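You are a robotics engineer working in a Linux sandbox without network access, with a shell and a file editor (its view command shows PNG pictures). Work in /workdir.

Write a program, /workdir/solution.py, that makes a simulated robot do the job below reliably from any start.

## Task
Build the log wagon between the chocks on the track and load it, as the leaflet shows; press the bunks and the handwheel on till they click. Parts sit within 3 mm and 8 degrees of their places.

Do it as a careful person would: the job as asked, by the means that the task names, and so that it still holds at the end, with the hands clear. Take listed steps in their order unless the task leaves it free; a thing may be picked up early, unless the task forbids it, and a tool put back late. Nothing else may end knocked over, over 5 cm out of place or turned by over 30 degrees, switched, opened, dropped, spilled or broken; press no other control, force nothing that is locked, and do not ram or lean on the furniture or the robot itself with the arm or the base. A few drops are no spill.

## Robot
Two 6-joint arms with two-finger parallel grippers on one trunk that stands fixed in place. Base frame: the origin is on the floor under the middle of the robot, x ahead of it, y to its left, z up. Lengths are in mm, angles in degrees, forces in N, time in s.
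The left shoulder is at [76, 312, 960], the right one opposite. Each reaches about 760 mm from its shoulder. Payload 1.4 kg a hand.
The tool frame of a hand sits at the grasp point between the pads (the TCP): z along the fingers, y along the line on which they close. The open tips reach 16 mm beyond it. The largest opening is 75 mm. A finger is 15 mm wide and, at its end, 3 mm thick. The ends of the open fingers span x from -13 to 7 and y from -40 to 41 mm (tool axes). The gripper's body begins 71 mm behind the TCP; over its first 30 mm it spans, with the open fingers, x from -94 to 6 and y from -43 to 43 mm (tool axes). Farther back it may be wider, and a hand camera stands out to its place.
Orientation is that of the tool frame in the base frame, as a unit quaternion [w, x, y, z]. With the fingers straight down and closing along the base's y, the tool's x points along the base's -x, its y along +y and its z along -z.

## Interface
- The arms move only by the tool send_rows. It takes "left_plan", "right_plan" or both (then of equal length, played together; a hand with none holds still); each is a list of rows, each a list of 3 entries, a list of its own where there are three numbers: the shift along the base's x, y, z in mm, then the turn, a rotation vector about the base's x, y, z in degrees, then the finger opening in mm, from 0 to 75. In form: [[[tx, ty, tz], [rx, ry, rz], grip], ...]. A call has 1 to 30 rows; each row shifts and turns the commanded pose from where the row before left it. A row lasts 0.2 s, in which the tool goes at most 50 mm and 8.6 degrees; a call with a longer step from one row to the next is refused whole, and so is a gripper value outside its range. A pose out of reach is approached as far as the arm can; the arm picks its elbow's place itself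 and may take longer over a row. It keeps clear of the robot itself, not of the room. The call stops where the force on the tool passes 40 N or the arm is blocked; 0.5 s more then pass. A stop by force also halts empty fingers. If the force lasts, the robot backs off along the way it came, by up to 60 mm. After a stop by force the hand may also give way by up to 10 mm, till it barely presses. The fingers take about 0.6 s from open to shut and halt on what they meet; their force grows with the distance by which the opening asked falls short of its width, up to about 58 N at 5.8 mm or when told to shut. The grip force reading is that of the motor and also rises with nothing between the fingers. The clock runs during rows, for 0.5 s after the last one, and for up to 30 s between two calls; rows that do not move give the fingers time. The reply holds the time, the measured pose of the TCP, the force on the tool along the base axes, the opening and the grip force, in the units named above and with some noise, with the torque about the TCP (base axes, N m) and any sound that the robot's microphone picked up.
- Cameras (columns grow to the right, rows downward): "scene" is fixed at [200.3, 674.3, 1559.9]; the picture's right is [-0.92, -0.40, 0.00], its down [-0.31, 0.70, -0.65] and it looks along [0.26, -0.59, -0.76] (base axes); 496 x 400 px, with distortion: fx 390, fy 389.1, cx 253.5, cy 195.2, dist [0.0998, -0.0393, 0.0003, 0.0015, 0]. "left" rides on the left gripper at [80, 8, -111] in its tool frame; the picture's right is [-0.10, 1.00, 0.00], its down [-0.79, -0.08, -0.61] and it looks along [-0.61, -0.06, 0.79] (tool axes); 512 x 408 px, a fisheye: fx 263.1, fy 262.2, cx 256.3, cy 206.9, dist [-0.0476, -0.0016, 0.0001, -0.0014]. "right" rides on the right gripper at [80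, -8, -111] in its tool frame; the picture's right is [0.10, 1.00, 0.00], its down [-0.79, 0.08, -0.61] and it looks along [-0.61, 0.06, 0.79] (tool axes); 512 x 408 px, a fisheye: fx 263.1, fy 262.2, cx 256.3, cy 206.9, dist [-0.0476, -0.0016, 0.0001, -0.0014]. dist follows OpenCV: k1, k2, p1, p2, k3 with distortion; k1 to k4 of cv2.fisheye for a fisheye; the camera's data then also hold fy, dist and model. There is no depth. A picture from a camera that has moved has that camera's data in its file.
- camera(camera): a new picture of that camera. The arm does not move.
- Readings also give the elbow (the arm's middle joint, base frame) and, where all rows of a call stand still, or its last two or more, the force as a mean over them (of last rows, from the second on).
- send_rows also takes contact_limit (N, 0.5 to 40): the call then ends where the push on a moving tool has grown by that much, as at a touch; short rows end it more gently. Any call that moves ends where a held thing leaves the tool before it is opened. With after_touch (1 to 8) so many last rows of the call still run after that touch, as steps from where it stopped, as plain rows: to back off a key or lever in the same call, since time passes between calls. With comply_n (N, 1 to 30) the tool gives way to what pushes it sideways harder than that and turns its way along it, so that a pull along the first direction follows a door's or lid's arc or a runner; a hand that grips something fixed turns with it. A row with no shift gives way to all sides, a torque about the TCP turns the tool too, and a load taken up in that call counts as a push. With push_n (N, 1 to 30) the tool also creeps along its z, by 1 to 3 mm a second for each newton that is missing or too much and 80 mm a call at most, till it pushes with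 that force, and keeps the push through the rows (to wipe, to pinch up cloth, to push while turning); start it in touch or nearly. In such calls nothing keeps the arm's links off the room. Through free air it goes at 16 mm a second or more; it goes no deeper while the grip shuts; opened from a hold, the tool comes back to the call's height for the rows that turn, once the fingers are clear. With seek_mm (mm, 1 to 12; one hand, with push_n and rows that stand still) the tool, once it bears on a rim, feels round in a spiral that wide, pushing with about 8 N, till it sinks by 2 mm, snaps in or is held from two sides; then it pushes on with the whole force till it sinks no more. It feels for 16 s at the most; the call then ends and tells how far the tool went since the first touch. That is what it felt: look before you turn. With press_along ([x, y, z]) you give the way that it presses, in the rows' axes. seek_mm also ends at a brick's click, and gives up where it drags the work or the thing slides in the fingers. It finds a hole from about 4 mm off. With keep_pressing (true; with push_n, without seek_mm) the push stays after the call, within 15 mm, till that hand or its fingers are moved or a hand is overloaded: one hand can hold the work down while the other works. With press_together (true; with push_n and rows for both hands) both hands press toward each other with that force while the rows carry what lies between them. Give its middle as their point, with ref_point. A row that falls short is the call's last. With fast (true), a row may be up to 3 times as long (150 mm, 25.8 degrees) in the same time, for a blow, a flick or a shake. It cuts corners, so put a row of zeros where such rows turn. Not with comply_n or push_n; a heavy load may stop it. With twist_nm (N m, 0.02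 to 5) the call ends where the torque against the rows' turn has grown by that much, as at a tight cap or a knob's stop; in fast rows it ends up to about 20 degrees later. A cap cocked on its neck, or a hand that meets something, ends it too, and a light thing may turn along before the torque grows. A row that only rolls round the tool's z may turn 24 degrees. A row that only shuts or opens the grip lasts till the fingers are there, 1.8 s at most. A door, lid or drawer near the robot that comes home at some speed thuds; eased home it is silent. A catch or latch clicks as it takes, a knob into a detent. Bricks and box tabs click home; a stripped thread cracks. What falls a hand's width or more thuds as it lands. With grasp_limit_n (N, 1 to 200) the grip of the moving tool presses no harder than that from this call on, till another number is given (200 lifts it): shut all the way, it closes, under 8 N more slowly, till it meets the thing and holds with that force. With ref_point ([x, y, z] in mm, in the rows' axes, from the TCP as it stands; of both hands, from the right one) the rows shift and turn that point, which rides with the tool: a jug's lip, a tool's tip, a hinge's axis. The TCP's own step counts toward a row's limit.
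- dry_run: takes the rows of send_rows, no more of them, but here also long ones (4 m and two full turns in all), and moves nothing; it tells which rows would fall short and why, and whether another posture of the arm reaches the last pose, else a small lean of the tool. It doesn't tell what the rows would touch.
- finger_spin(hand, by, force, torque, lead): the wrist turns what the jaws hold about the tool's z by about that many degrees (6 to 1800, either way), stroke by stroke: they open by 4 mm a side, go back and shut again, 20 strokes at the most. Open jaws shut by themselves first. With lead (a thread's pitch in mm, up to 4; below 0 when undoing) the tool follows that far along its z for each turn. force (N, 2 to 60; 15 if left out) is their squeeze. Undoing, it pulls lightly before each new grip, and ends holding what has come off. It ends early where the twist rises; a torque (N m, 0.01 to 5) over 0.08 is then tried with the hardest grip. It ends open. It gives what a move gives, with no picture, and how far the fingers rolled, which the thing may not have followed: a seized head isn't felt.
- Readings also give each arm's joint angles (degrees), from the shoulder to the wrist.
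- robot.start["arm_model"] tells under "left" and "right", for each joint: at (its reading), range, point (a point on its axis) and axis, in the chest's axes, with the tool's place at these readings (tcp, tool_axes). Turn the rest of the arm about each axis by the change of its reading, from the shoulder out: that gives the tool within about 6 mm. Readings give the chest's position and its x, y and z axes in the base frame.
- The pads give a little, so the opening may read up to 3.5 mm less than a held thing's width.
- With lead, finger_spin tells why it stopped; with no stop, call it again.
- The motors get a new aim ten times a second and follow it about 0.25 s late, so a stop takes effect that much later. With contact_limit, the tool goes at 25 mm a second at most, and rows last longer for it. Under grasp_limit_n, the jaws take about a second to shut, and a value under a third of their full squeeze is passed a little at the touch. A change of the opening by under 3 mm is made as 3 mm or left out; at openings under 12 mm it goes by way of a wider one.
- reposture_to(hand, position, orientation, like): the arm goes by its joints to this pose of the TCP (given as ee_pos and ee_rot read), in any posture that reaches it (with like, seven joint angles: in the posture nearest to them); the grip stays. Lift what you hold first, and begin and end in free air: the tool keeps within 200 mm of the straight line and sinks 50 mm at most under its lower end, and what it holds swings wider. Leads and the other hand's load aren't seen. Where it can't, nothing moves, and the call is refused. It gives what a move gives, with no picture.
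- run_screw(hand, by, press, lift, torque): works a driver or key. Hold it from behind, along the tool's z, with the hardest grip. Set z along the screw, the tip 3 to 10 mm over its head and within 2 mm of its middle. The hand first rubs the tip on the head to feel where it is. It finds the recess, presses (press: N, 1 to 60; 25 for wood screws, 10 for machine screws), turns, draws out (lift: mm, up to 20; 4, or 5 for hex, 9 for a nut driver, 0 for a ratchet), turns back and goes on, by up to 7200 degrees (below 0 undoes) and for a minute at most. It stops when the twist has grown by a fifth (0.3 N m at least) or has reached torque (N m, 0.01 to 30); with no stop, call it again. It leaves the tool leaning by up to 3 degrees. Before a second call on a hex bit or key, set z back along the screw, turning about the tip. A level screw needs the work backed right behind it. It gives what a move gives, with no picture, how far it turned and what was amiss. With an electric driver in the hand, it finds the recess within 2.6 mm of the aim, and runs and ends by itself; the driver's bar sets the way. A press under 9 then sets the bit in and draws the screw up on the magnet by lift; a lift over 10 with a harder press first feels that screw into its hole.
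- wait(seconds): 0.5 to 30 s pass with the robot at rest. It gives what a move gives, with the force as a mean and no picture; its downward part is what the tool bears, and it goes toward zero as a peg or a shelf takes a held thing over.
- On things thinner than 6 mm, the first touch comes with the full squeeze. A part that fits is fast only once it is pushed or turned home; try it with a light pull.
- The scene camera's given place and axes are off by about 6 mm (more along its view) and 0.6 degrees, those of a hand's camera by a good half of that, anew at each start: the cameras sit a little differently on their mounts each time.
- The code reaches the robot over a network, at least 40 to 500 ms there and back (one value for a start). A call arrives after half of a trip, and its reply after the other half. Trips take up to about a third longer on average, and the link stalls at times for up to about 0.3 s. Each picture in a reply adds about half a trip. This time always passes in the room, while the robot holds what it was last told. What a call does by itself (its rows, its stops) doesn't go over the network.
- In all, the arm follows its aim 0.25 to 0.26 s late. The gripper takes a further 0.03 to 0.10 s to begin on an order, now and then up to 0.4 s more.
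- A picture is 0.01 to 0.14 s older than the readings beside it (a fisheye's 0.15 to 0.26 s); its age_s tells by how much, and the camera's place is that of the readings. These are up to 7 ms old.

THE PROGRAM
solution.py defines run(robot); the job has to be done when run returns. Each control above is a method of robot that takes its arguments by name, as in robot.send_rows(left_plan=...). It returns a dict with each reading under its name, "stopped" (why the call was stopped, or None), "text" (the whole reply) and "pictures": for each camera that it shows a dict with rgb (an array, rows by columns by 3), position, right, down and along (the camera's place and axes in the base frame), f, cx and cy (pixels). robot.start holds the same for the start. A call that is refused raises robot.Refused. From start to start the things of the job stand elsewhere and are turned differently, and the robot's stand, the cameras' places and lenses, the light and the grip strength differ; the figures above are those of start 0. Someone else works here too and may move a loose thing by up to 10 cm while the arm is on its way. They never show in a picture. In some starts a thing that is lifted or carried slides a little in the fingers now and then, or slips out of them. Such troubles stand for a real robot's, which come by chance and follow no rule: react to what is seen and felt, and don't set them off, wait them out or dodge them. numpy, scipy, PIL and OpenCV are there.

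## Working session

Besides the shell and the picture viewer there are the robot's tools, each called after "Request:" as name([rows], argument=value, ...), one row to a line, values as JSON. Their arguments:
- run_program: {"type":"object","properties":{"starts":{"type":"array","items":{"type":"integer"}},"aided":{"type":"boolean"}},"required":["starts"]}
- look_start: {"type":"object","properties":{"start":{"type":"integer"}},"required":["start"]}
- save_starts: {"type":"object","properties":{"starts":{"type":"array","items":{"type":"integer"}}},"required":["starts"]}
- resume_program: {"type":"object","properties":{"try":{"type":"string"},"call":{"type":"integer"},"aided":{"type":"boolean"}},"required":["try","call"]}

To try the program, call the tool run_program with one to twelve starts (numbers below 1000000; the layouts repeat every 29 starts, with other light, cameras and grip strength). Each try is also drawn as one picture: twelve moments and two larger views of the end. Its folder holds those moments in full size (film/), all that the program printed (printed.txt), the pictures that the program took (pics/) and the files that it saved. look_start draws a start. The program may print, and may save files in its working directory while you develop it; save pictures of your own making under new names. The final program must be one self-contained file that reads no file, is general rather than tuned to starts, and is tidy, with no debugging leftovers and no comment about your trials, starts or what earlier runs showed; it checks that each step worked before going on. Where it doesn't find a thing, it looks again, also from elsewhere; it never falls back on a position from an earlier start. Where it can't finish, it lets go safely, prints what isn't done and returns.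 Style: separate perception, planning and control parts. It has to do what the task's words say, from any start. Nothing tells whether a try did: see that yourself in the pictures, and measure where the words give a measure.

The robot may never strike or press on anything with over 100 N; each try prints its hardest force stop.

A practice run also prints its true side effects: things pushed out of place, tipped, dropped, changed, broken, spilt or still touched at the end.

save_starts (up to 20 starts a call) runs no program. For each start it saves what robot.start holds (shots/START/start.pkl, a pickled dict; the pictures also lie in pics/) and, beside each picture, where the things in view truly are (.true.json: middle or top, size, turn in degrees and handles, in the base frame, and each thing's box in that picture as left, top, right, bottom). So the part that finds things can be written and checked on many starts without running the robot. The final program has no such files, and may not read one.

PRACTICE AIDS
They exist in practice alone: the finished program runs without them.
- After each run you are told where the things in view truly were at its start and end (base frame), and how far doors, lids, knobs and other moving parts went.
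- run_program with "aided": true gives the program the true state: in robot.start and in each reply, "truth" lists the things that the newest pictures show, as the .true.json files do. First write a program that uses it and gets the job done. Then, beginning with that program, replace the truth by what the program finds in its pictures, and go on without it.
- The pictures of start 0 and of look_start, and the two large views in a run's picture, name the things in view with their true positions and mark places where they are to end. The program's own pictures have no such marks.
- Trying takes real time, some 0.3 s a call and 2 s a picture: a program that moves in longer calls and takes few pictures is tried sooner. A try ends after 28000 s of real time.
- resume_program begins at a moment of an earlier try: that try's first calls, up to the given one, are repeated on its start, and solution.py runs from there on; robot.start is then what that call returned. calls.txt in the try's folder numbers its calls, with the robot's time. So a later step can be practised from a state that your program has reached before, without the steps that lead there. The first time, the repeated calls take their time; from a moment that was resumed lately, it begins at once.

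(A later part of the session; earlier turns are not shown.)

```bash
cd /workdir && cat src/00_head* src/05_solids* src/20_parts* | cut -c1-200
```

```text
"""Builds the log wagon on the chocked track and loads it, as the leaflet shows.

Perception registers each hand picture to the grid of the cutting mat and fits models of the parts to it.
Planning chooses grasps that the arms can reach at both the pick and the place, clear of everything else.
Control drives the soft arms by their readings and checks each step. Lengths in mm, angles in degrees.
"""
import collections
import contextlib
import copy
import itertools

import cv2
import numpy as np
from scipy import linalg, ndimage
from scipy.sparse import csgraph
from scipy.spatial.transform import Rotation

# ======================================================================================================
# Geometry
# ======================================================================================================

EX, EY, EZ = np.eye(3)
SIDES = (-1, 1)


def unit(v):
    v = np.asarray(v, float)
    return v / (np.linalg.norm(v, axis=-1, keepdims=True) + 1e-12)


def turn(rotvec_rad):
    return cv2.Rodrigues(np.asarray(rotvec_rad, float))[0]


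def turns(axis, radians):
    """Rotation matrices about one unit axis, for an array of angles."""
    cross = np.cross(np.eye(3), axis)
    angle = np.asarray(radians, float)[..., None, None]
    return np.eye(3) + np.sin(angle) * cross + (1 - np.cos(angle)) * (cross @ cross)


def about(axis, degrees):
    return turn(unit(axis) * np.radians(degrees))


def rotvec(rot):
    return Rotation.from_matrix(rot).as_rotvec()


def pose(position=(0, 0, 0), rot=None):
    t = np.eye(4)
    t[:3, 3] = position
    if rot is not None:
        t[:3, :3] = rot
    return t


def flat_pose(x, y, z, yaw=0.0):
    return pose((x, y, z), about(EZ, yaw))


def spun(axis, degrees):
    return pose(rot=about(axis, degrees))


def inverse(t):
    return pose(-t[:3, :3].T @ t[:3, 3], t[:3, :3].T)


def apply(t, points):
    return np.asarray(points, float) @ t[:3, :3].T + t[:3, 3]


def shifted(t, shift):
    return pose(t[:3, 3] + shift, t[:3, :3])


def nudged(t, step):
    """The pose shifted by step[:3] and turned about its own origin by the rotation vector step[3:] (rad)."""
    return pose(t[:3, 3] + step[:3], turn(step[3:]) @ t[:3, :3])


def difference(a, b):
    """The step that nudges pose b into pose a."""
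    return np.r_[a[:3, 3] - b[:3, 3], rotvec(a[:3, :3] @ b[:3, :3].T)]


def gap(a, b):
    """Distance (mm) and angle (degrees) between two poses."""
    step = difference(a, b)
    return np.linalg.norm(step[:3]), np.degrees(np.linalg.norm(step[3:]))


def yaw_of(t):
    return np.degrees(np.arctan2(t[1, 0], t[0, 0]))


def wrapped(value, period=360.0):
    return (value + period / 2) % period - period / 2


class Solids:
    """A body made of boxes and cylinders (round about their own z)."""

    def __init__(self, poses=(), halves=(), round_=()):
        self.poses = np.array(poses, float).reshape(-1, 4, 4)
        self.halves = np.array(halves, float).reshape(-1, 3)
        self.round = np.array(round_, bool).reshape(-1)

    def __add__(self, other):
        return Solids(np.concatenate([self.poses, other.poses]), np.concatenate([self.halves, other.halves]),
                      np.concatenate([self.round, other.round]))

    def __len__(self):
        return len(self.round)

    def at(self, t):
        return Solids(t @ self.poses, self.halves, self.round)

    def grown(self, margin):
        return Solids(self.poses, self.halves + margin, self.round)

    def near(self, point, radius):
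        keep = self.distances(np.array([point]))[0] < radius
        return Solids(self.poses[keep], self.halves[keep], self.round[keep])

    def _local(self, points):
        rots = self.poses[:, :3, :3]
        flat = points @ rots.transpose(1, 0, 2).reshape(3, -1)
        return flat.reshape(len(points), -1, 3) - np.einsum("mi,mij->mj", self.poses[:, :3, 3], rots)

    def distances(self, points):
        """Signed distance of each point from each solid."""
        local = self._local(points)
        over = np.abs(local) - self.halves
        over[:, self.round, 0] = np.hypot(local[:, self.round, 0], local[:, self.round, 1]) - self.halves[self.round, 0]
        over[:, self.round, 1] = -1e3
        return np.sqrt((np.maximum(over, 0) ** 2).sum(2)) + np.minimum(over.max(2), 0)

    def distance(self, points):
        return self.distances(points).min(1) if len(self) else np.full(len(points), 1e3)

    def hides(self, points, eye, skin=0.25):
        """Whether the line of sight from the eye to each point passes through the body."""
        if not len(self) or not len(points):
            return np.zeros(len(points), bool)
        start, half = self._local(points), self.halves - skin
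        step = self._local(eye[None]) - start
        step[np.abs(step) < 1e-9] = 1e-9
        a, b = (-half - start) / step, (half - start) / step
        enter, leave = np.minimum(a, b).max(2), np.maximum(a, b).min(2)
        s, d = start[:, self.round, :2], step[:, self.round, :2]
        dd, sd = (d * d).sum(2), (s * d).sum(2)
        square = sd * sd - dd * ((s * s).sum(2) - half[self.round, 0] ** 2)
        root = np.sqrt(np.maximum(square, 0))
        enter[:, self.round] = np.maximum(enter[:, self.round], np.where(square > 0, (-sd - root) / dd, 2))
        leave[:, self.round] = np.minimum(leave[:, self.round], (-sd + root) / dd)
        return ((enter < leave) & (leave > 0) & (enter < 1)).any(1)


def box(x, y, z):
    """A box between the given (low, high) bounds."""
    low, high = np.sort(np.array([x, y, z], float), 1).T
    return Solids([pose((low + high) / 2)], [(high - low) / 2], [False])


def cylinder(a, b, radius):
    a, b = np.array(a, float), np.array(b, float)
    z = unit(b - a)
    x = unit(np.cross(EY if abs(z[1]) < 0.9 else EZ, z))
    return Solids([pose((a + b) / 2, np.array([x, np.cross(z, x), z]).T)],
                  [(radius, radius, np.linalg.norm(b - a) / 2)], [True])


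def union(bodies):
    return sum(bodies, Solids())


def spaced(half, step):
    count = max(2, int(round(2 * half / step)))
    return ((np.arange(count) + 0.5) / count * 2 - 1) * half


def circle(centre, radius, step, rot=np.eye(3)):
    """Points round a circle about rot's z, and their outward normals."""
    angle = spaced(np.pi, min(step / radius, 0.45))
    outward = np.c_[np.cos(angle), np.sin(angle), 0 * angle] @ rot.T
    return centre + radius * outward, outward


def sharp_edges(body, step):
    """Points on the solids' sharp edges, each with the normals of its two faces."""
    found = []
    for t, half, is_round in zip(body.poses, body.halves, body.round):
        axes = t[:3, :3].T
        for sign in (-1, 1) if is_round else ():
            points, outward = circle(t[:3, 3] + sign * half[2] * axes[2], half[0], step, t[:3, :3])
            found.append(np.stack(np.broadcast_arrays(points, outward, sign * axes[2]), 1))
        for k, a, b in () if is_round else itertools.product(range(3), (-1, 1), (-1, 1)):
            i, j = (k + 1) % 3, (k + 2) % 3
            points = t[:3, 3] + a * half[i] * axes[i] + b * half[j] * axes[j] + np.outer(spaced(half[k], step), axes[k])
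            found.append(np.stack(np.broadcast_arrays(points, a * axes[i], b * axes[j]), 1))
    return np.concatenate(found)


def thinned(points, count):
    """So many of the points, spread evenly."""
    chosen, room = [], np.linalg.norm(points - points.mean(0), axis=1) + 1e3
    for _ in range(min(count, len(points))):
        chosen.append(points[room.argmax()])
        room = np.minimum(room, np.linalg.norm(points - chosen[-1], axis=1))
    return np.array(chosen)


class Shape:
    """A rigid thing as the cameras see it: its body, and the lines that show on it."""

    def __init__(self, body, step=3.0, drawn=None, rings=()):
        self.body, self.step = body, step
        self.drawn = body if drawn is None else drawn
        edges = sharp_edges(self.drawn, step)
        point, one, other = edges.transpose(1, 0, 2)
        free = [body.distance(point + 0.3 * (a * one + b * other)) > 0 for a, b in ((1, -1), (-1, 1), (1, 1))]
        self.kept = (free[0] == free[1]) & free[2]
        edges = edges[self.kept]
        lines = [np.stack([edges[:, 0], np.cross(edges[:, 1], edges[:, 2]), edges[:, 1], edges[:, 2]], 1)]
        for centre, radius, normal in rings:
            rot = cylinder((0, 0, 0), normal, 1).poses[0, :3, :3]
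            points, outward = circle(np.array(centre, float), radius, step / 2, rot)
            lines.append(np.stack(np.broadcast_arrays(points, np.cross(rot[:, 2], outward), rot[:, 2], rot[:, 2]), 1))
        self.lines = np.concatenate(lines)
        self.hull = sharp_edges(body, 8.0)[:, 0]
        shafts = [t[:3, 3] + np.outer(spaced(half[2], 10), t[:3, 2]) + side * half[0] * t[:3, k]
                  for t, half in zip(body.poses[body.round], body.halves[body.round]) for k in (0, 1) for side in SIDES]
        self.skin = thinned(np.concatenate([self.hull, *shafts]), 90)

    def outline(self, eye):
        """Points and directions of the lines that the eye (given in the shape's axes) sees."""
        points, tangents, one, other = self.lines.transpose(1, 0, 2)
        sight = unit(eye - points)
        facing = np.maximum((sight * one).sum(1), (sight * other).sum(1)) > 0.1
        points, tangents = [points[facing]], [tangents[facing]]
        for t, half in zip(self.drawn.poses[self.drawn.round], self.drawn.halves[self.drawn.round]):
            x, y, _ = (eye - t[:3, 3]) @ t[:3, :3]
            if half[2] < 1.5 or np.hypot(x, y) < 1.5 * half[0]:
                continue
            along = spaced(half[2], self.step)
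            for side in (-1, 1):
                angle = np.arctan2(y, x) + side * np.arccos(half[0] / np.hypot(x, y))
                rim = t[:3, 3] + half[0] * (np.cos(angle) * t[:3, 0] + np.sin(angle) * t[:3, 1])
                points.append(rim + np.outer(along, t[:3, 2]))
                tangents.append(np.tile(t[:3, 2], (len(along), 1)))
        points, tangents = np.concatenate(points), np.concatenate(tangents)
        seen = ~self.body.hides(points, eye) & (np.abs((unit(eye - points) * tangents).sum(1)) < 0.95)
        return points[seen], tangents[seen]


# ======================================================================================================
# The kit: shapes of the things, and their places on the wagon
# ======================================================================================================

BOARD_Z = 8.0
AXLE_X = 52.0
AXLE_Z = 42.0
SEAT_Z = 9.5
DECK_Z = 41.0
STAFF = (98.0, -26.0)


def both_ways(half):
    return -half, half


def track_shape():
    parts = [box(both_ways(140), both_ways(55), (0, 10.5))]
    parts += [box(28.1 * (k - 4.5) + np.array([-6, 6]), both_ways(46), (9, 14)) for k in range(10)]
    for side in SIDES:
        rail = 24 * side + np.array([-1.4, 1.4])
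        parts.append(box(both_ways(140), rail, (13, 26)))
        parts += [box(a * AXLE_X + b * np.array([14.3, 19]), rail, (25, 32)) for a in SIDES for b in SIDES]
    return Shape(union(parts), 5.0)


def frame_shape():
    parts = [box(both_ways(93), both_ways(7), (29.5, DECK_Z)), cylinder((*STAFF, 40), (*STAFF, 70.8), 2.5)]
    for s in SIDES:
        parts += [box(both_ways(93), (30 * s, 38 * s), (29.5, DECK_Z)), box((92.2 * s, 104 * s), both_ways(38), (22.6, DECK_Z)),
                  box((43 * s, 61 * s), both_ways(31), (29.5, DECK_Z)), box((48.1 * s, 55.9 * s), both_ways(11.9), (40, 49)),
                  box((100 * s, 124 * s), both_ways(10), (18.6, 22)), box((110.2 * s, 117.8 * s), both_ways(3.8), (21, 29))]
        for r in SIDES:
            parts.append(box((41 * s, 63 * s), (30 * r, 37 * r), (SEAT_Z + 3, 30)))
            parts += [box(AXLE_X * s + k * np.array([3.5, 11]), (30 * r, 37 * r), (0, 14)) for k in SIDES]
    return Shape(union(parts), 3.5)


def wheelset_shape():
    parts = [cylinder((0, -38, 0), (0, 38, 0), 3)]
    for s in SIDES:
        parts += [cylinder((0, a * s, 0), (0, b * s, 0), r) for a, b, r in ((20.3, 21.2, 18), (21, 27.6, 16))]
    return Shape(union(parts), 3.0, rings=[((0, 27.9 * s, 0), 13.2, s * EY) for s in SIDES])


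def coupler_shape():
    return Shape(union([box((-19.7, -2.8), both_ways(8.85), (0, 9.6)), box((-4, 8), both_ways(3.9), (0.2, 8.2)),
                        box((7.4, 12.4), both_ways(7.65), (0.3, 11.8)), box((12, 19.8), (2.5, 7.65), (0.3, 11.8)),
                        box((16.8, 19.8), (-2.5, 3.5), (0.3, 11.8))]), 1.8)


def handwheel_shape():
    hub = cylinder((0, 0, 0), (0, 0, 10.5), 4.8) + cylinder((0, 0, 11), (0, 0, 13), 3.6)
    return Shape(hub + cylinder((0, 0, 9.9), (0, 0, 12), 12.5), 2.0, rings=[((0, 0, 12), 10.1, EZ)])


def bunk_shape():
    holes = [((0, 35 * s, 14), 3.15, EZ) for s in SIDES]
    return Shape(box(both_ways(8.9), both_ways(43.9), (0, 14)), 3.0, rings=holes)


def stake_shape():
    return Shape(cylinder((0, 0, 9.2), (0, 0, 60), 3.7) + cylinder((0, 0, 0.3), (0, 0, 10), 2.85), 2.0)


def log_shape():
    return Shape(cylinder((-75, 0, 0), (75, 0, 0), 15), 4.0)


def frame_board_shape():
    return Shape(box(both_ways(90), both_ways(145), (0, BOARD_Z)) + box((39.6, 57.5), (-138, 5), (7, 20)), 6.0)


def stake_holes():
    return [pose((48.4, y, 12)) for y in (-122, -85, -48, -11)]


def log_board_shape():
    return Shape(box(both_ways(110), both_ways(145), (0, BOARD_Z)), 6.0)


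def leaflet_shape():
    lean = pose((-97, 0, 0), about(EY, 27.5))
    return Shape(box((0, 150), both_ways(210), (0, 297)).at(lean), 9.0, box((0, 0.8), both_ways(210), (0, 297)).at(lean))


PAD = np.array([0.5, 0.0, 10.5])
Grip = collections.namedtuple("Grip", "pose width cost fitting")
Rest = collections.namedtuple("Rest", "released settled")


def grips(width, closing, down, points, leans, both_hands=False, fitting=True, cost=0.0):
    """Ways to hold a part, with the middle of the pads at each point; the first is the best.

    A lean turns the hand about the line on which it closes, its camera going down. Only a fitting grip
    serves to put the part in its place."""
    found = []
    for sign, (rank, point), lean in itertools.product(SIDES if both_hands else (1,), enumerate(points), leans):
        y = sign * np.array(closing, float)
        rot = np.array([np.cross(y, down), y, down]).T @ about(EY, -lean)
        found.append(Grip(pose(point - rot @ PAD, rot), width, cost + 0.25 * rank + ((lean - 10) / 28) ** 2, fitting))
    return found


def turnings(axis, step, flip=None):
    spins = [spun(axis, angle) for angle in range(0, 360, step)]
    return spins if flip is None else spins + [spun(flip, 180) @ spin for spin in spins]


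UPRIGHT = [(EX, 0, 0)]


def topplings(axis):
    """A block stands upright, or is let go at a tilt about an axis and falls onto the nearest side."""
    return UPRIGHT + [(axis, settled + 32 * side, settled) for settled in (0, 90, -90) for side in SIDES]


class Kind:
    """A kind of part: its shape, the turns that leave it the same, how to hold it and lay it, and how deep it goes in."""

    def __init__(self, name, shape, symmetries=(np.eye(4),), ways=(), depth=0.0, centre=(0, 0, 0), axis=None, rests=UPRIGHT):
        self.name, self.shape, self.depth, self.centre, self.axis = name, shape, depth, np.array(centre, float), axis
        self.symmetries, self.grips = np.array(symmetries), list(ways)
        self.radius = np.linalg.norm(shape.hull - self.centre, axis=1).max()
        self.rests = [Rest(self.lying(about(line, released), 3 * (released != settled)), self.lying(about(line, settled)))
                      for line, released, settled in rests]

    def lying(self, rot, height=0.0):
        """The pose in which it has its middle over the origin and its lowest point at a height."""
        return pose((*-(rot @ self.centre)[:2], height - (self.shape.hull @ rot[2]).min()), rot)

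    def nearest(self, t, goal):
        """Of the poses that look like t, the one that is turned least from the goal."""
        alike = t @ self.symmetries
        best = alike[(alike[:, :3, :3] * goal[:3, :3]).sum((1, 2)).argmax()]
        if self.axis is None:
            return best
        return best @ spun(self.axis, np.degrees(rotvec(best[:3, :3].T @ goal[:3, :3]) @ self.axis))


LEANS = (*range(-40, 40, 10), *range(35, 66, 5))
TRACK = Kind("track", track_shape(), turnings(EZ, 180))
LEAFLET = Kind("leaflet", leaflet_shape(), centre=(-90, 0, 15))
FRAME_BOARD = Kind("frame board", frame_board_shape())
LOG_BOARD = Kind("log board", log_board_shape(), turnings(EZ, 180))
WHEELSET = Kind("wheelset", wheelset_shape(), turnings(EY, 10, EZ),
                grips(6, EX, -EZ, [(0, y, 0) for y in (0, 4, -4, 8, -8)], range(0, 56, 5)), 8, axis=EY)
FRAME = Kind("frame", frame_shape(), ways=grips(14, EY, -EZ, [(x, 0, 35) for x in (0, 14, -14)], LEANS, True),
             depth=14, centre=(0, 0, 35.5))
COUPLER = Kind("coupler", coupler_shape(), depth=7, centre=(0, 0, 6), rests=topplings(EX),
               ways=grips(17.6, EY, -EZ, [(x, 0, z) for z in (7.3, 8.5, 9.7) for x in (-9, -6)], LEANS, True)
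               + grips(39.4, EX, -EZ, [(0, 2.5, z) for z in (7.5, 9.7)], LEANS, True, False, 1.0)
               + grips(39.4, EX, EY, [(0, 0, 5)], LEANS[:8], True, False, 1.0)
               + grips(39.4, EX, -EY, [(0, 3, 5)], LEANS[:8], True, False, 1.0)
               + grips(39.4, EX, EZ, [(0, 2.5, 3)], LEANS[:8], True, False, 1.0))
BUNK = Kind("bunk", bunk_shape(), turnings(EZ, 180), depth=8, centre=(0, 0, 7), rests=topplings(EY),
            ways=grips(18, EX, -EZ, [(0, y, z) for y in (0, 12, -12) for z in (8.5, 10.5)], LEANS)
            + grips(14, EZ, EX, [(x, y, 7) for x in (-5, -2) for y in (0, 22, -22)], LEANS[2:7], True, False, 1.0)
            + grips(18, EX, EZ, [(0, y, z) for z in (2.5, 5) for y in (0, 22, -22)], LEANS[2:7], False, False, 1.0))
HANDWHEEL = Kind("handwheel", handwheel_shape(), turnings(EZ, 10), depth=7, centre=(0, 0, 6.5), axis=EZ,
                 rests=UPRIGHT + [(EX, tilt, 52) for tilt in (60, 72, 84)],
                 ways=grips(25.5, EY, -EZ, [(0, 0, 9.5), (0, 0, 11)], LEANS)
                 + grips(25.5, EY, EZ, [(0, 0, 6), (0, 0, 4.6)], LEANS[:3] + LEANS[-7:], False, False, 1.0))
STAKE = Kind("stake", stake_shape(), turnings(EZ, 10), depth=9, centre=(0, 0, 30), axis=EZ, rests=[(EX, 90, 90)],
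             ways=grips(7.8, EY, -EZ, [(0, 0, 46), (0, 0, 53)], LEANS)
             + grips(7.8, EY, -EZ, [(-4.6, 0, 44)], range(55, 91, 5))
             + grips(7.8, EY, -EZ, [(4.6, 0, 44)], range(-55, -29, 5), cost=3.0)
             + grips(7.8, EY, EX, [(-4.4, 0, 34)], LEANS[2:9], True, False, 1.0))
LOG = Kind("log", log_shape(), turnings(EX, 10, EZ),
           grips(30, EY, -EZ, [(x, 0, z) for x in (0, 14, -14) for z in (0.5, 2.5)], range(-30, 51, 10)), 10, axis=EX)


class Thing:
    """A thing in the room. One that sits on another goes along with it."""

    def __init__(self, kind, t, carrier=None):
        self.kind, self.carrier, self.measured, self.doubted = kind, carrier, False, False
        self.pose = t

    @property
    def pose(self):
        return self.own if self.carrier is None else self.carrier.pose @ self.own

    @pose.setter
    def pose(self, t):
        self.own = t if self.carrier is None else inverse(self.carrier.pose) @ t

    @property
    def centre(self):
        return apply(self.pose, self.kind.centre)

    @property
    def solids(self):
        return self.kind.shape.body.at(self.pose)

    def mount_on(self, carrier):
        t = self.pose
        self.carrier = carrier
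        self.pose = t

    def rides_on(self, other):
        return self is other or isinstance(self.carrier, Thing) and self.carrier.rides_on(other)


class Place:
    """Where a part belongs, on the part in the place below. Its way there is straight down, or slants at first."""

    def __init__(self, name, kind, below, own, slant=(0, 0, 0), entry=20.0):
        self.name, self.kind, self.below, self.own, self.part = name, kind, below, own, None
        self.slant, self.entry, self.clicked = np.array(slant, float), kind.depth + entry, False

    def over(self, height=0.0):
        aside = self.slant * np.clip(height - self.kind.depth, 0, 22)
        return self.below.part.pose @ pose(height * EZ + aside) @ self.own

    def miss(self, part):
        """How far a part is from the place: a shift in the place's axes, and an angle."""
        t = self.kind.nearest(inverse(self.over()) @ part.pose, np.eye(4))
        return t[:3, 3], gap(t, np.eye(4))[1]

    def holds(self, part):
        shift, angle = self.miss(part)
        return np.linalg.norm(shift) < 2.6 and angle < 9

    @property
    def done(self):
        return self.part is not None and (self.clicked or self.holds(self.part))


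def wagon_places(track):
    """The places of the leaflet's steps, in their order; x runs along the track to the right, y away from the robot."""
    ground = Place("track", TRACK, None, track.pose)
    ground.part, ends = track, {"left": -1, "right": 1}
    wheelsets = [Place(f"{end} wheelset", WHEELSET, ground, pose((s * AXLE_X, 0, AXLE_Z))) for end, s in ends.items()]
    frame = Place("frame", FRAME, ground, pose((0, 0, AXLE_Z - SEAT_Z)))
    couplers = [Place(f"{end} coupler", COUPLER, frame, flat_pose(s * 125.5, 0, 22, 90 - 90 * s), (0.25 * s, 0, 0))
                for end, s in ends.items()]
    bunks = [Place(f"{end} bunk", BUNK, frame, pose((s * AXLE_X, 0, DECK_Z))) for end, s in ends.items()]
    handwheel = Place("handwheel", HANDWHEEL, frame, pose((*STAFF, 64)))
    stakes = [Place(f"{row} stake of the {bunk.name}", STAKE, bunk, pose((0, 35 * s, 4.3)))
              for row, s in (("far", 1), ("near", -1)) for bunk in bunks[::-1]]
    logs = [Place(f"{row} log", LOG, frame, pose((0, 15.4 * s, 70)), (0, -0.35 * s, 0), 48) for row, s in (("far", 1), ("near", -1))]
    logs.append(Place("top log", LOG, frame, pose((0, 0, 95.7))))
    return [*wheelsets, frame, *couplers, *bunks, handwheel, *stakes, *logs]
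```

```bash
cd /workdir && cat src/22_find* src/24_scene* src/30_arm* | cut -c1-200
```

```text
# ======================================================================================================
# Perception: finding things
# ======================================================================================================

# Colours beside the mat's, as (log red/green, log blue/green, log green): in the light, in shade, and their spread.
PAINTS = {"mat": ((0.0, 0.0, 0.2), (0.04, -0.03, -0.8), 0.06), "board": ((0.5, -0.09, 0.5), (0.55, -0.2, -0.6), 0.028),
          "oak": ((0.6, -0.22, 0.25), (0.68, -0.45, -0.8), 0.028), "bark": ((0.57, -0.01, -0.3), (0.65, -0.25, -1.4), 0.028),
          "red": ((0.98, 0.05, -0.5), (1.22, -0.33, -1.8), 0.09), "black": ((0.46, 0.11, -0.6), (0.55, -0.2, -1.6), 0.035),
          "brass": ((0.42, -0.33, -0.3), (0.64, -1.0, -0.2), 0.06), "steel": ((0.39, 0.16, 0.7), (0.42, 0.08, -0.45), 0.035)}


def paint_shares(view):
    """For each paint a picture of how likely each pixel is to show it (0 to 255)."""
    logs = np.log(view.tone + 3)
    logs -= np.median(logs[view.mat], 0) if view.mat.sum() > 500 else np.log([82, 116, 92], dtype=np.float32)
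    colour = np.stack([logs[..., 0] - logs[..., 1], 0.6 * (logs[..., 2] - logs[..., 1]), 0.2 * logs[..., 1]])
    grain = (0.5 * view.noise / (view.tone[..., 1] + 3)) ** 2
    odds = {}
    for name, (lit, shaded, spread) in PAINTS.items():
        lit, shaded = np.float32([lit, shaded]) * np.float32([1, 0.6, 0.2])
        off, way = colour - lit[:, None, None], shaded - lit
        off -= np.clip(np.tensordot(way / (way @ way), off, 1), 0, 1) * way[:, None, None]
        odds[name] = (1 + (off ** 2).sum(0) / (spread ** 2 + grain) / 6) ** -5
    total = sum(odds.values()) + 0.03
    odds["dark"] = odds["bark"] + odds["black"]
    return {name: (255 * value / total).astype(np.uint8) for name, value in odds.items()}


def open_sight(view):
    """A picture that is 255 where the camera sees past its own hand."""
    rays = view.lens.pixel_rays[2::4, 2::4]
    points = apply(view.pose, 400 * rays.reshape(-1, 3))
    free = view.shows(view.project(points)) & ~view.fingers_hide(points)
    free = cv2.erode(255 * free.reshape(rays.shape[:2]).astype(np.uint8), np.ones((2, 2), np.uint8))
    return cv2.resize(free, (view.lens.width, view.lens.height))


def evidence(views, points, paint):
    """How far the views agree that each point has the paint (0 to 1), and how many of them see it."""
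    padded = np.resize(points, (len(points) // 500 + 1, 500, 3)).astype(np.float32)
    total, seen = 0.0, 0.0
    for view in views:
        if view.paints is None:
            view.paints, view.sight = paint_shares(view), open_sight(view)
        local = (padded - view.pose[:3, 3].astype(np.float32)) @ view.pose[:3, :3].astype(np.float32)
        pixels = view.lens.project(local)
        weight = sample(view.sight, pixels) / (255 + (local ** 2).sum(2) ** 2 / 1e8)
        total, seen = total + weight * sample(view.paints[paint], pixels) / 255, seen + weight
    return (total / (seen + 0.3)).ravel()[:len(points)], seen.ravel()[:len(points)]


def scattered(body, grain, low, high, count):
    """Points, spread evenly, whose distance from the body lies between low and high."""
    hull = sharp_edges(body, 10.0)[:, 0]
    axes = [np.arange(a - high, b + high, grain * 0.7) for a, b in zip(hull.min(0), hull.max(0))]
    points = np.stack(np.meshgrid(*axes), -1).reshape(-1, 3)
    distance = body.distance(points)
    return thinned(points[(distance > low) & (distance < high)], count)


def painted(body, paint, grain, count, halo=0.6):
    """Marks that tell a body of one paint: points within it that have the paint, and points round it that don't."""
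    return [(scattered(body, grain, -99, -0.25 * grain, count), paint, 1.0),
            (scattered(body, grain, 1.5 * grain, 2.2 * grain, count), paint, -halo)]


def edging(half_x, half_y, z, count=40):
    """Marks that tell a slab on the mat by its rim."""
    def rim(grown, height):
        x, y = half_x + grown, half_y + grown
        corners = np.array([(x, y, height), (-x, y, height), (-x, -y, height), (x, -y, height)])
        return np.concatenate([np.linspace(corners[k - 1], corners[k], count // 4, endpoint=False) for k in range(4)])

    return [(rim(9, 0), "mat", 0.6), (rim(-6, z), "mat", -0.6)]


def stances(tilts, step, sweep=360):
    """Turns of a thing that stands at each (axis, angle) of tilt and faces each way."""
    return [about(EZ, yaw) @ about(axis, angle) for axis, angle in tilts for yaw in range(0, sweep, step)]


def rolled(kind, axis, angles):
    return [pose(kind.centre) @ spun(axis, angle) @ pose(-kind.centre) for angle in angles]


Look = collections.namedtuple("Look", "grain marks stances likenesses play least paint")
LEVEL = [(EX, 0)]
RAILS = np.array([(x, 24 * side, 25) for x in np.linspace(-130, 130, 14) for side in SIDES])
RIM = circle(np.array([0, 0, 10.5]), 11.7, 6.0)[0]
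LOOKS = {
    TRACK: Look(5, edging(140, 55, 10) + [(RAILS, "brass", 1.0)], stances(LEVEL, 3, 180), [np.eye(4)], 0.01, 0.35, 0.55),
    LEAFLET: Look(7, edging(97, 210, 1), [about(EZ, yaw) for yaw in range(-15, 16, 3)], [np.eye(4)], 0.5, 0.25, 0.0),
    LOG_BOARD: Look(6, edging(110, 145, 8) + [(edging(98, 133, 8)[1][0], "board", 0.5)], stances(LEVEL, 3, 180),
                    [np.eye(4)], 0.01, 0.4, 0.44),
    FRAME_BOARD: Look(6, edging(90, 145, 8) + [(edging(86, 141, 8)[1][0], "board", 0.5)], stances(LEVEL, 3, 180),
                      turnings(EZ, 180), 0.01, 0.4, 0.46),
    FRAME: Look(4, painted(union(box(both_ways(100), y, (31, 42)) for y in ((-38, -30), (-7, 7), (30, 38))), "red", 4, 45)
                + [(np.array([(98 * s, y, 38) for s in SIDES for y in (-20, 20)]), "red", 0.3)]
                + [(np.array([(s * STAFF[0], s * STAFF[1], z) for z in (56, 62, 68)]), "dark", 0.3 * s) for s in SIDES],
                stances(LEVEL, 4, 180), turnings(EZ, 180), 8, 0.5, 0.5),
    LOG: Look(4, painted(LOG.shape.body, "dark", 4, 30), stances(LEVEL, 6, 180) + stances([(EY, 12)], 8), [np.eye(4)], 8, 0.4, 0.2),
    STAKE: Look(2.5, painted(cylinder((0, 0, 10), (0, 0, 60), 3.6), "black", 2.5, 16),
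                [np.eye(3)] + stances([(EY, 12)], 60) + stances([(EY, a) for a in (65, 78, 90, 102)], 9),
                [np.eye(4), *rolled(STAKE, EX, [180])], 10, 0.5, 0.2),
    COUPLER: Look(2.5, painted(COUPLER.shape.body, "black", 2.5, 20), stances(LEVEL, 12, 180) + stances([(EY, 20)], 15),
                  [flip @ roll for flip in turnings(EZ, 180) for roll in rolled(COUPLER, EX, (0, 90, 180, 270))], 15, 0.5, 0.15),
    HANDWHEEL: Look(2.5, [(np.r_[RIM, [(0, 0, 11), (0, 0, 8)]], "brass", 1.0), (RIM * [1.7, 1.7, 1], "brass", -1.0)],
                    [np.eye(3)] + stances([(EY, 35)], 45), [np.eye(4), pose((0, 0, 20.5), about(EX, 180))], 15, 0.4, 0.2),
    BUNK: Look(3, painted(BUNK.shape.body, "oak", 3, 26) + [(np.array([(0, 35 * s, 14) for s in SIDES]), "dark", 0.2)],
               stances(LEVEL, 8, 180) + stances([(EX, 10), (EX, 22)], 8),
               rolled(BUNK, EY, (0, 25, -25, 65, -65, 90, -90, 180)), 12, 0.55, 0.3),
    WHEELSET: Look(2.5, [(np.array([(0, y, 1) for y in (-35, -31, -16, -8, 0, 8, 16, 31, 35)]), "steel", 0.8),
                         (np.array([(x, 24.5 * s, 15 - abs(x) / 4) for s in SIDES for x in (-5, 0, 5)]), "steel", 0.4),
                         (np.array([(x, y, 1) for x in (-9, 9) for y in (-10, 0, 10)]), "steel", -0.8),
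                         (np.array([(0, y, z) for y in (-44, 44) for z in (0, 9)] + [(0, 0, 12)]), "steel", -0.5)],
                   stances(LEVEL, 10, 180) + stances([(EX, a) for a in (12, 25)], 10)
                   + stances([(EX, a) for a in (45, 68, 85)], 18), [np.eye(4)], 12, 0.33, 0.45),
}


def likely_poses(kind, views, low, high, taken, count):
    """Poses at which the paints tell of such a thing, the likeliest first.

    Its origin is sought between low and high in x and y, its lowest point between them in z."""
    look = LOOKS[kind]
    marks = np.concatenate([points for points, _, _ in look.marks])
    margin = np.linalg.norm(marks, axis=1).max() + look.grain
    lifts = np.array([-(kind.shape.hull @ rot[2]).min() * (look.play >= 1) for rot in look.stances])
    heights = np.array([marks @ rot[2] + lift for rot, lift in zip(look.stances, lifts)])
    corner = np.r_[low[:2] - margin, low[2] + min(heights.min(), lifts.min()) - 2 * look.grain]
    top = np.r_[high[:2] + margin, high[2] + max(heights.max(), lifts.max()) + 2 * look.grain]
    x, y, z = (np.arange(a, b + look.grain, look.grain) for a, b in zip(corner, top))
    grid = np.stack(np.meshgrid(z, y, x, indexing="ij")[::-1], -1).reshape(-1, 3)
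    volumes = {(paint, False): evidence(views, grid, paint)[0] for paint in {paint for _, paint, _ in look.marks}}
    for paint, _ in list(volumes):
        volume = volumes[paint, True] = volumes[paint, False].copy()
        lit = np.nonzero(volume > 0.15)[0]
        for part in np.array_split(lit, len(lit) // 2000 + 1) if len(lit) else ():
            volume[part[taken.distance(grid[part]) < 1.5]] = 0
    layer, strides = len(x) * len(y), np.array([1, len(x), len(x) * len(y)])
    best, which, level = np.full(layer, -9.0, np.float32), np.zeros(layer, int), np.zeros(layer, int)
    for k, (rot, lift) in enumerate(zip(look.stances, lifts)):
        first, last = np.round((np.array([low[2], high[2]]) + lift - z[0]) / look.grain).astype(int)
        score = np.zeros((last + 1 - first) * layer, np.float32)
        for points, paint, weight in look.marks:
            starts = first * layer + np.round(points @ rot.T / look.grain).astype(int) @ strides
            total = np.zeros_like(score)
            for start in starts:
                total += volumes[paint, weight > 0][start:start + len(score)]
            score += np.float32(weight / len(points)) * total
        score = score.reshape(-1, layer)
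        better = score.max(0) > best
        best[better], which[better], level[better] = score.max(0)[better], k, first + score[:, better].argmax(0)
    best[~((grid[:layer, :2] >= low[:2]) & (grid[:layer, :2] <= high[:2])).all(1)] = -9
    found = []
    while len(found) < count and best.max() > max(0.06, 0.2 * found[0][0] if found else 0):
        cell = best.argmax()
        found.append((best[cell], pose(grid[cell + level[cell] * layer], look.stances[which[cell]])))
        best[np.linalg.norm(grid[:layer, :2] - grid[cell, :2], axis=1) < max(3 * look.grain, 0.3 * margin)] = -9
    return [t for _, t in found]


def paint_score(kind, t, views):
    return sum(weight * evidence(views, apply(t, points), paint)[0].mean() for points, paint, weight in LOOKS[kind].marks)


def best_views(views, point, count=5):
    """The nearest and surest views that show a point."""
    point = np.array([point])
    showing = [view for view in views if view.shows(view.project(point))[0] and not view.fingers_hide(point)[0]]
    return sorted(showing, key=lambda view: np.linalg.norm(view.pose[:3, 3] - point) + 250 * view.doubt(point[0]))[:count]


def slides(kind, t, shares):
    """The pose moved both ways along the thing's length, by these shares of it."""
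    sizes = np.ptp(kind.shape.hull, axis=0)
    return [t @ pose(side * share * sizes * (sizes == sizes.max())) for share in shares for side in SIDES]


def refine(kind, t, views, others):
    """The best fit of the kind's shape near a likely pose, or near one that looks alike, resting on something."""
    look, others = LOOKS[kind], others.near(t[:3, 3], 220)
    spread = [2 * look.grain] * 2 + [min(look.play, 2 * look.grain), look.play, look.play, 12]
    prior = spread_prior(spread)

    def merit(fit):
        skin = apply(fit.pose, kind.shape.skin)
        afloat = abs(min(others.distance(skin).min(), skin[:, 2].min() - MAT_Z))
        upright = fit.pose[2, 2] * (kind in (BUNK, COUPLER, HANDWHEEL))
        return fit.support + 0.3 * paint_score(kind, fit.pose, views) + 0.02 * upright - 0.015 * np.clip(afloat - 1.5, 0, 8)

    def alike(first):
        return [first @ other for other in look.likenesses if kind is not STAKE or (first @ other)[2, 2] > -0.5]

    fit = best_fit(kind.shape, alike(t if look.play >= 1 else pose((*t[:2, 3], MAT_Z), t[:3, :3])), views, prior, others, merit)
    for _ in range(3):
        if fit.support < look.least - 0.2 or paint_score(kind, fit.pose, views) < look.paint - 0.15:
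            break
        middle = pose(apply(fit.pose, kind.centre))
        steps = [side * step for step in np.diag(spread) * [0.7, 0.7, 0.7, *[np.pi / 180] * 3] for side in SIDES
                 if np.abs(step).max() > 0.1 and look.play >= 1 or step[:2].any()]
        guesses = alike(fit.pose) + slides(kind, fit.pose, (0.05, 0.12) if look.play >= 1 else ())
        guesses += [nudged(middle, step) @ inverse(middle) @ fit.pose for step in steps]
        fit, before = max(best_fit(kind.shape, guesses, views, prior, others, merit), fit, key=merit), fit
        if merit(fit) < merit(before) + 0.02:
            break
    fit.merit = merit(fit)
    return fit


def find(kind, views, low, high, count, others, hints=()):
    """Up to so many things of a kind between two corners, apart from the other things' solids.

    Gives their poses, and the spots where there seemed to be one though no fit bore it out."""
    look, rated, doubtful = LOOKS[kind], [], []
    for t in [*hints] or likely_poses(kind, views, np.array(low, float), np.array(high, float), others, 2 * count + 3):
        if any(gap(kind.nearest(t, other), other)[0] < 0.6 * kind.radius and merit > look.least + 0.3
               and (kind.shape.body.at(other).distance(apply(t, look.marks[0][0])) < 2).mean() > 0.3 for merit, other in rated):
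            continue
        near = best_views(views, apply(t, kind.centre))
        fit = refine(kind, t, near, others) if len(near) >= 2 else Fit(t)
        if fit.support > look.least and paint_score(kind, fit.pose, near) > look.paint:
            rated.append((fit.merit, fit.pose))
        else:
            doubtful.append(apply(t, kind.centre))
    found = []
    for _, t in sorted(rated, key=lambda entry: -entry[0]):
        if len(found) < count and (others.distance(apply(t, look.marks[0][0])) < 0).mean() < 0.2:
            found.append(t)
            others = others + kind.shape.body.at(t)
    return found, doubtful
# ======================================================================================================
# Perception: what is known of the room
# ======================================================================================================

LANDMARKS = (TRACK, FRAME_BOARD, LOG_BOARD, LEAFLET)
FIXED = (0.15, 0.15, 0.15, 0.05, 0.05, 0.05)
RESTING = (3, 3, 0.7, 1.5, 1.5, 6)
SEATED = (1.0, 1.0, 0.5, 0.5, 0.5, 1.0)
IN_HAND = (2, 0.5, 2, 1.5, 5, 1.5)
KEPT = (0.4, 0.3, 0.4, 0.4, 0.6, 0.4)
SLID = (5, 0.5, 5, 2, 14, 2)
LET_GO = (2.5, 2.5, 2, 4, 4, 5)


class Scene:
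    """The things, the latest views of them, and the parts of the room that the arms keep out of."""

    def __init__(self):
        self.things, self.views, self.origin = [], collections.deque(maxlen=16), None
        self.mat, self.headroom, self.wall = np.zeros((0, 3)), 108.0, -440.0

    @property
    def room(self):
        """The table with some headroom above it, the wall to its right, and all that may hold a leaflet not yet found."""
        room = box((150, 1500), (-1200, 1200), (600, MAT_Z + self.headroom)) + box((-500, 1500), (-1500, self.wall), (0, 1800))
        return room if self.of(LEAFLET) else room + box((570, 1500), (-300, 330), (600, 1050))

    def of(self, *kinds):
        return [thing for thing in self.things if thing.kind in kinds]

    def solids(self, *but):
        """The solids of all things but these and what rides on them."""
        return union(thing.solids for thing in self.things if not any(thing.rides_on(other) for other in but))

    def screens(self, thing):
        return union(other.solids for other in self.things if other is not thing).near(thing.centre, 240)

    def witnesses(self, thing, views):
        """How many of the views show a fair part of a thing."""
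        return sum(len(visible_lines(thing.kind.shape, thing.pose, view, self.screens(thing))[0]) > 15 for view in views)

    def bare_mat(self, xs, ys):
        """A grid of spots about the track's middle, and which of them the views show as bare mat."""
        x, y = self.of(TRACK)[0].pose[:2, 3]
        grid = np.stack(np.meshgrid(x + xs, y + ys, [MAT_Z]), -1)[:, :, 0]
        return grid, evidence(list(self.views), grid.reshape(-1, 3), "mat")[0].reshape(grid.shape[:2]) > 0.3

    def map_wall(self):
        """The wall stands just beyond where the mat is last seen."""
        grid, bare = self.bare_mat(np.arange(-220, 200, 10), np.arange(-900, -300, 5))
        self.wall = grid[bare.mean(1) > 0.15, 0, 1].min(initial=self.wall + 12) - 12

    def map_mat(self):
        """Notes the spots before the track round which the views show bare mat."""
        grid, bare = self.bare_mat(np.arange(-300, -50, 10), np.arange(-220, 221, 10))
        self.mat = grid[ndimage.distance_transform_edt(np.pad(ndimage.binary_closing(bare), 1))[1:-1, 1:-1] >= 4]

    def free_spots(self, part, count=7):
        """Some spots of bare mat, well apart from all things but this one."""
        room = self.solids(part).distance(self.mat)
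        spots = self.mat[room > min(0.6 * room.max(initial=0), 0.5 * part.kind.radius + 35)]
        return [spots.mean(0)[:2], *thinned(spots, count - 1)[:, :2]] if len(spots) else []

    def adjust(self, priors, views):
        """Fits the things and the views together, with the help of the landmarks that the views show."""
        landmarks = [thing for thing in self.of(*LANDMARKS)
                     if min(thing.solids.distance(np.array([view.pose[:3, 3] for view in views]))) < 260]
        priors = {thing: spread_prior(FIXED) for thing in landmarks} | priors
        return adjust(priors, views, {thing: self.screens(thing) for thing in priors}) if priors else {}

    def follow(self, thing, views, spread, axes, expected=()):
        """The best fit of a thing near where it was. Where it may be expected, it is taken to be unless that fits worse."""
        prior, screens, first = spread_prior(spread, axes), self.screens(thing), thing.pose
        loose = np.array(spread) * [1, 1, 1, *[np.pi / 180] * 3] * (np.array(spread) >= [2, 2, 2, 4, 4, 4])
        guesses = [first, *slides(thing.kind, first, (0.1, 0.2, 0.35) if thing.kind is LOG and loose.any() else ())]
        guesses += [nudged(first, np.kron(np.eye(2), axes) @ (size * step)) for step in np.diag(loose) if step.any()
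                    for size in (-2.5, -1, 1, 2.5)]

        def merit(fit):
            return fit.support - min(0.002 * difference(fit.pose, first) @ prior @ difference(fit.pose, first), 0.05)

        fit = best_fit(thing.kind.shape, guesses, views, prior, screens, merit)
        if len(expected) and (loose.any() or fit.support < 0.75):
            other = best_fit(thing.kind.shape, expected, views, spread_prior(SEATED), screens, lambda fit: fit.support)
            if other.support > fit.support - 0.08 * loose.any():
                return other, spread_prior(SEATED)
        return fit, prior
# ======================================================================================================
# The arms' geometry, and how their true poses differ from their readings
# ======================================================================================================

JOINTS = [0, 1, 3, 4, 5, 6]


def read_pose(reading, side):
    w, x, y, z = reading[side + "_ee_rot"]
    return pose(reading[side + "_ee_pos"], Rotation.from_quat([x, y, z, w]).as_matrix())


class Kinematics:
    """Six joints: one upright, three parallel, and two that cross in the wrist."""

    def __init__(self, start, side):
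        model = start["arm_model"][side]
        chest = pose(start["chest position"], np.array(start["chest axes"]).T)
        self.rest = np.array(model["at"])[JOINTS]
        self.limits = np.array(model["range"])[JOINTS]
        self.points = apply(chest, np.array(model["point"])[JOINTS])
        self.axes = unit(np.array(model["axis"])[JOINTS] @ chest[:3, :3].T)
        self.tool = chest @ pose(model["tcp"], np.array(model["tool_axes"]).T)
        self.tool[:3, :3] = Rotation.from_matrix(self.tool[:3, :3]).as_matrix()
        self.wrist = self.points[5] + self.axes[5] * ((self.points[4] - self.points[5]) @ self.axes[5])
        self.plane = np.cross(self.axes[0], self.axes[1]) + 1j * self.axes[0]
        self.links = np.diff(self.points[1:4] @ self.plane)
        self.straight = self.rest[2] + np.degrees(np.angle(self.links[0] / self.links[1]))

    def chain(self, q):
        """Tool poses, and the joints' points and axes, for an array of joint angles."""
        q = np.radians(np.asarray(q, float) - self.rest)
        t = np.broadcast_to(np.eye(4), q.shape[:-1] + (4, 4))
        points, axes = [], []
        for k in range(6):
            points.append(t[..., :3, :3] @ self.points[k] + t[..., :3, 3])
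            axes.append(t[..., :3, :3] @ self.axes[k])
            step = np.zeros(t.shape) + np.eye(4)
            step[..., :3, :3] = turns(self.axes[k], q[..., k])
            step[..., :3, 3] = self.points[k] - step[..., :3, :3] @ self.points[k]
            t = t @ step
        return t @ self.tool, np.stack(points, -2), np.stack(axes, -2)

    def forward(self, q):
        return self.chain(q)[0]

    def solve(self, t):
        """Joint angles, elbow up, for an array of tool poses; the elbow is straight where one is too far."""
        def angle(axis, a, b):
            return np.arctan2(np.cross(a, b) @ axis, (a * b).sum(-1) - (a @ axis) * (b @ axis))

        up, normal, bend, roll = self.axes[[0, 1, 4, 5]]
        move = np.asarray(t) @ inverse(self.tool)
        wrist = move[..., :3, :3] @ self.wrist + move[..., :3, 3] - self.points[0]
        swing = angle(up, self.wrist - self.points[0], wrist)
        back = turns(up, -swing)
        wrist, rot = (back @ wrist[..., None])[..., 0] + self.points[0], back @ move[..., :3, :3]
        rest = angle(bend, normal, roll)
        flex = np.sign(rest) * np.arccos(np.clip(rot @ roll @ normal, -1, 1)) - rest
        pitch = angle(normal, turns(bend, flex) @ roll, rot @ roll)
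        twist = angle(roll, bend, turns(bend, -flex) @ turns(normal, -pitch) @ rot @ bend)
        target = (wrist - turns(normal, pitch) @ (self.wrist - self.points[3]) - self.points[1]) @ self.plane
        a, b = self.links
        cosine = (np.abs(target) ** 2 - abs(a) ** 2 - abs(b) ** 2) / (2 * abs(a * b))
        elbow = np.angle(a / b) + np.arccos(np.clip(cosine, -1, 1))
        shoulder = np.angle(target / (a + b * np.exp(1j * elbow)))
        change = np.stack([swing, shoulder, elbow, pitch - shoulder - elbow, flex, twist], -1)
        middle = self.limits.mean(1)
        return middle + wrapped(self.rest + np.degrees(change) - middle)

    def spare(self, q):
        """Degrees left to the nearest joint limit; a nearly straight elbow counts as one."""
        low = np.maximum(self.limits[:, 0], [-180, -180, self.straight + 10, -180, 20, -180])
        high = np.minimum(self.limits[:, 1], [180, 180, 180, 180, 160, 180])
        return np.minimum(q - low, high - q).min(-1)


class Calibration:
    """Learns, picture by picture, where an arm's camera truly is when the motors give a reading.

    The state holds the joints' offsets, their sag under gravity, the offset of the mat's coordinates,
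    an error of the camera's mount, and a remainder that holds only near the present posture."""

    MASSES = (1.5, 1.0, 0.5, 0.4, 0.7)
    REMAINDER = np.r_[[1.0] * 3, np.radians([0.3] * 3)]
    ORIGIN = slice(12, 15)

    def __init__(self, kinematics):
        self.kinematics, self.mount, self.posture = kinematics, np.eye(4), None
        self.state = np.r_[np.zeros(6), 0, 0.03, 0.08, 0.4, 0.6, 0, np.zeros(15)]
        spread = np.r_[0.5, 0.6, 0.45, 2.5, 2.2, 2.6, 0.01, 0.05, 0.07, 0.35, 0.9, 0.6, 20, 20, 2,
                       [0.5] * 3, np.radians([0.5] * 3), self.REMAINDER]
        self.covariance = np.diag(spread ** 2)

    def _gravity(self, tool, points, axes):
        centres = [*(points[1:4] + points[2:5]) / 2, points[5], apply(tool, (-45, 0, -90))]
        return np.array([sum(axes[j] @ np.cross(centres[k] - points[j], -9.81e-3 * self.MASSES[k] * EZ)
                             for k in range(max(j - 1, 0), 5)) for j in range(6)])

    def _near(self, q):
        return 1.0 if self.posture is None else np.exp(-(np.linalg.norm(q - self.posture) / 45) ** 2)

    def _predict(self, read):
        """The camera's pose at a reading of the tool's pose, and its derivative by the state."""
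        q = self.kinematics.solve(read)
        plain = self.kinematics.chain(q)
        load = self._gravity(*plain)
        tool, points, axes = self.kinematics.chain(q + self.state[:6] + self.state[6:12] * load)
        camera = tool @ inverse(plain[0]) @ read @ self.mount @ nudged(np.eye(4), self.state[15:21])
        joints = np.radians(np.c_[np.cross(axes, camera[:3, 3] - points), axes].T)
        jacobian = np.c_[joints, joints * load, np.eye(6, 3), np.kron(np.eye(2), camera[:3, :3]), np.eye(6)]
        return nudged(shifted(camera, self.state[self.ORIGIN]), self._near(q) * self.state[21:]), jacobian

    def share_origin(self, other):
        """Takes over what the other arm has learnt of the mat's coordinates."""
        k = self.ORIGIN
        self.state[k], self.covariance[k, k] = other.state[k], other.covariance[k, k] + np.eye(3)

    def tool(self, read):
        return self._predict(read)[0] @ inverse(self.mount)

    def reading_for(self, tool):
        read = tool
        for _ in range(3):
            read = read @ inverse(self.tool(read)) @ tool
        return read

    def expect(self, read):
        """The camera's pose at this reading, with its covariance."""
        q = self.kinematics.solve(read)
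        kept = 0.95 * self._near(q)
        self.state[21:] *= kept / 0.95
        self.covariance[21:] *= kept
        self.covariance[:, 21:] *= kept
        self.covariance[21:, 21:] += np.diag((1 - kept ** 2) * self.REMAINDER ** 2)
        self.posture = q
        camera, jacobian = self._predict(read)
        return camera, jacobian @ self.covariance @ jacobian.T

    def learn(self, read, camera, covariance):
        """Takes in the camera's pose and its covariance, as they are once a picture has been fitted."""
        state, spread = self.state.copy(), self.covariance
        for _ in range(3):
            expected, jacobian = self._predict(read)
            before = jacobian @ spread @ jacobian.T
            gain = spread @ jacobian.T @ np.linalg.inv(before)
            self.state = state + gain @ (difference(camera, expected) + jacobian @ (self.state - state))
        values, vectors = np.linalg.eigh(before - covariance)
        self.covariance = spread - gain @ (vectors * np.maximum(values, 0)) @ vectors.T @ gain.T
```

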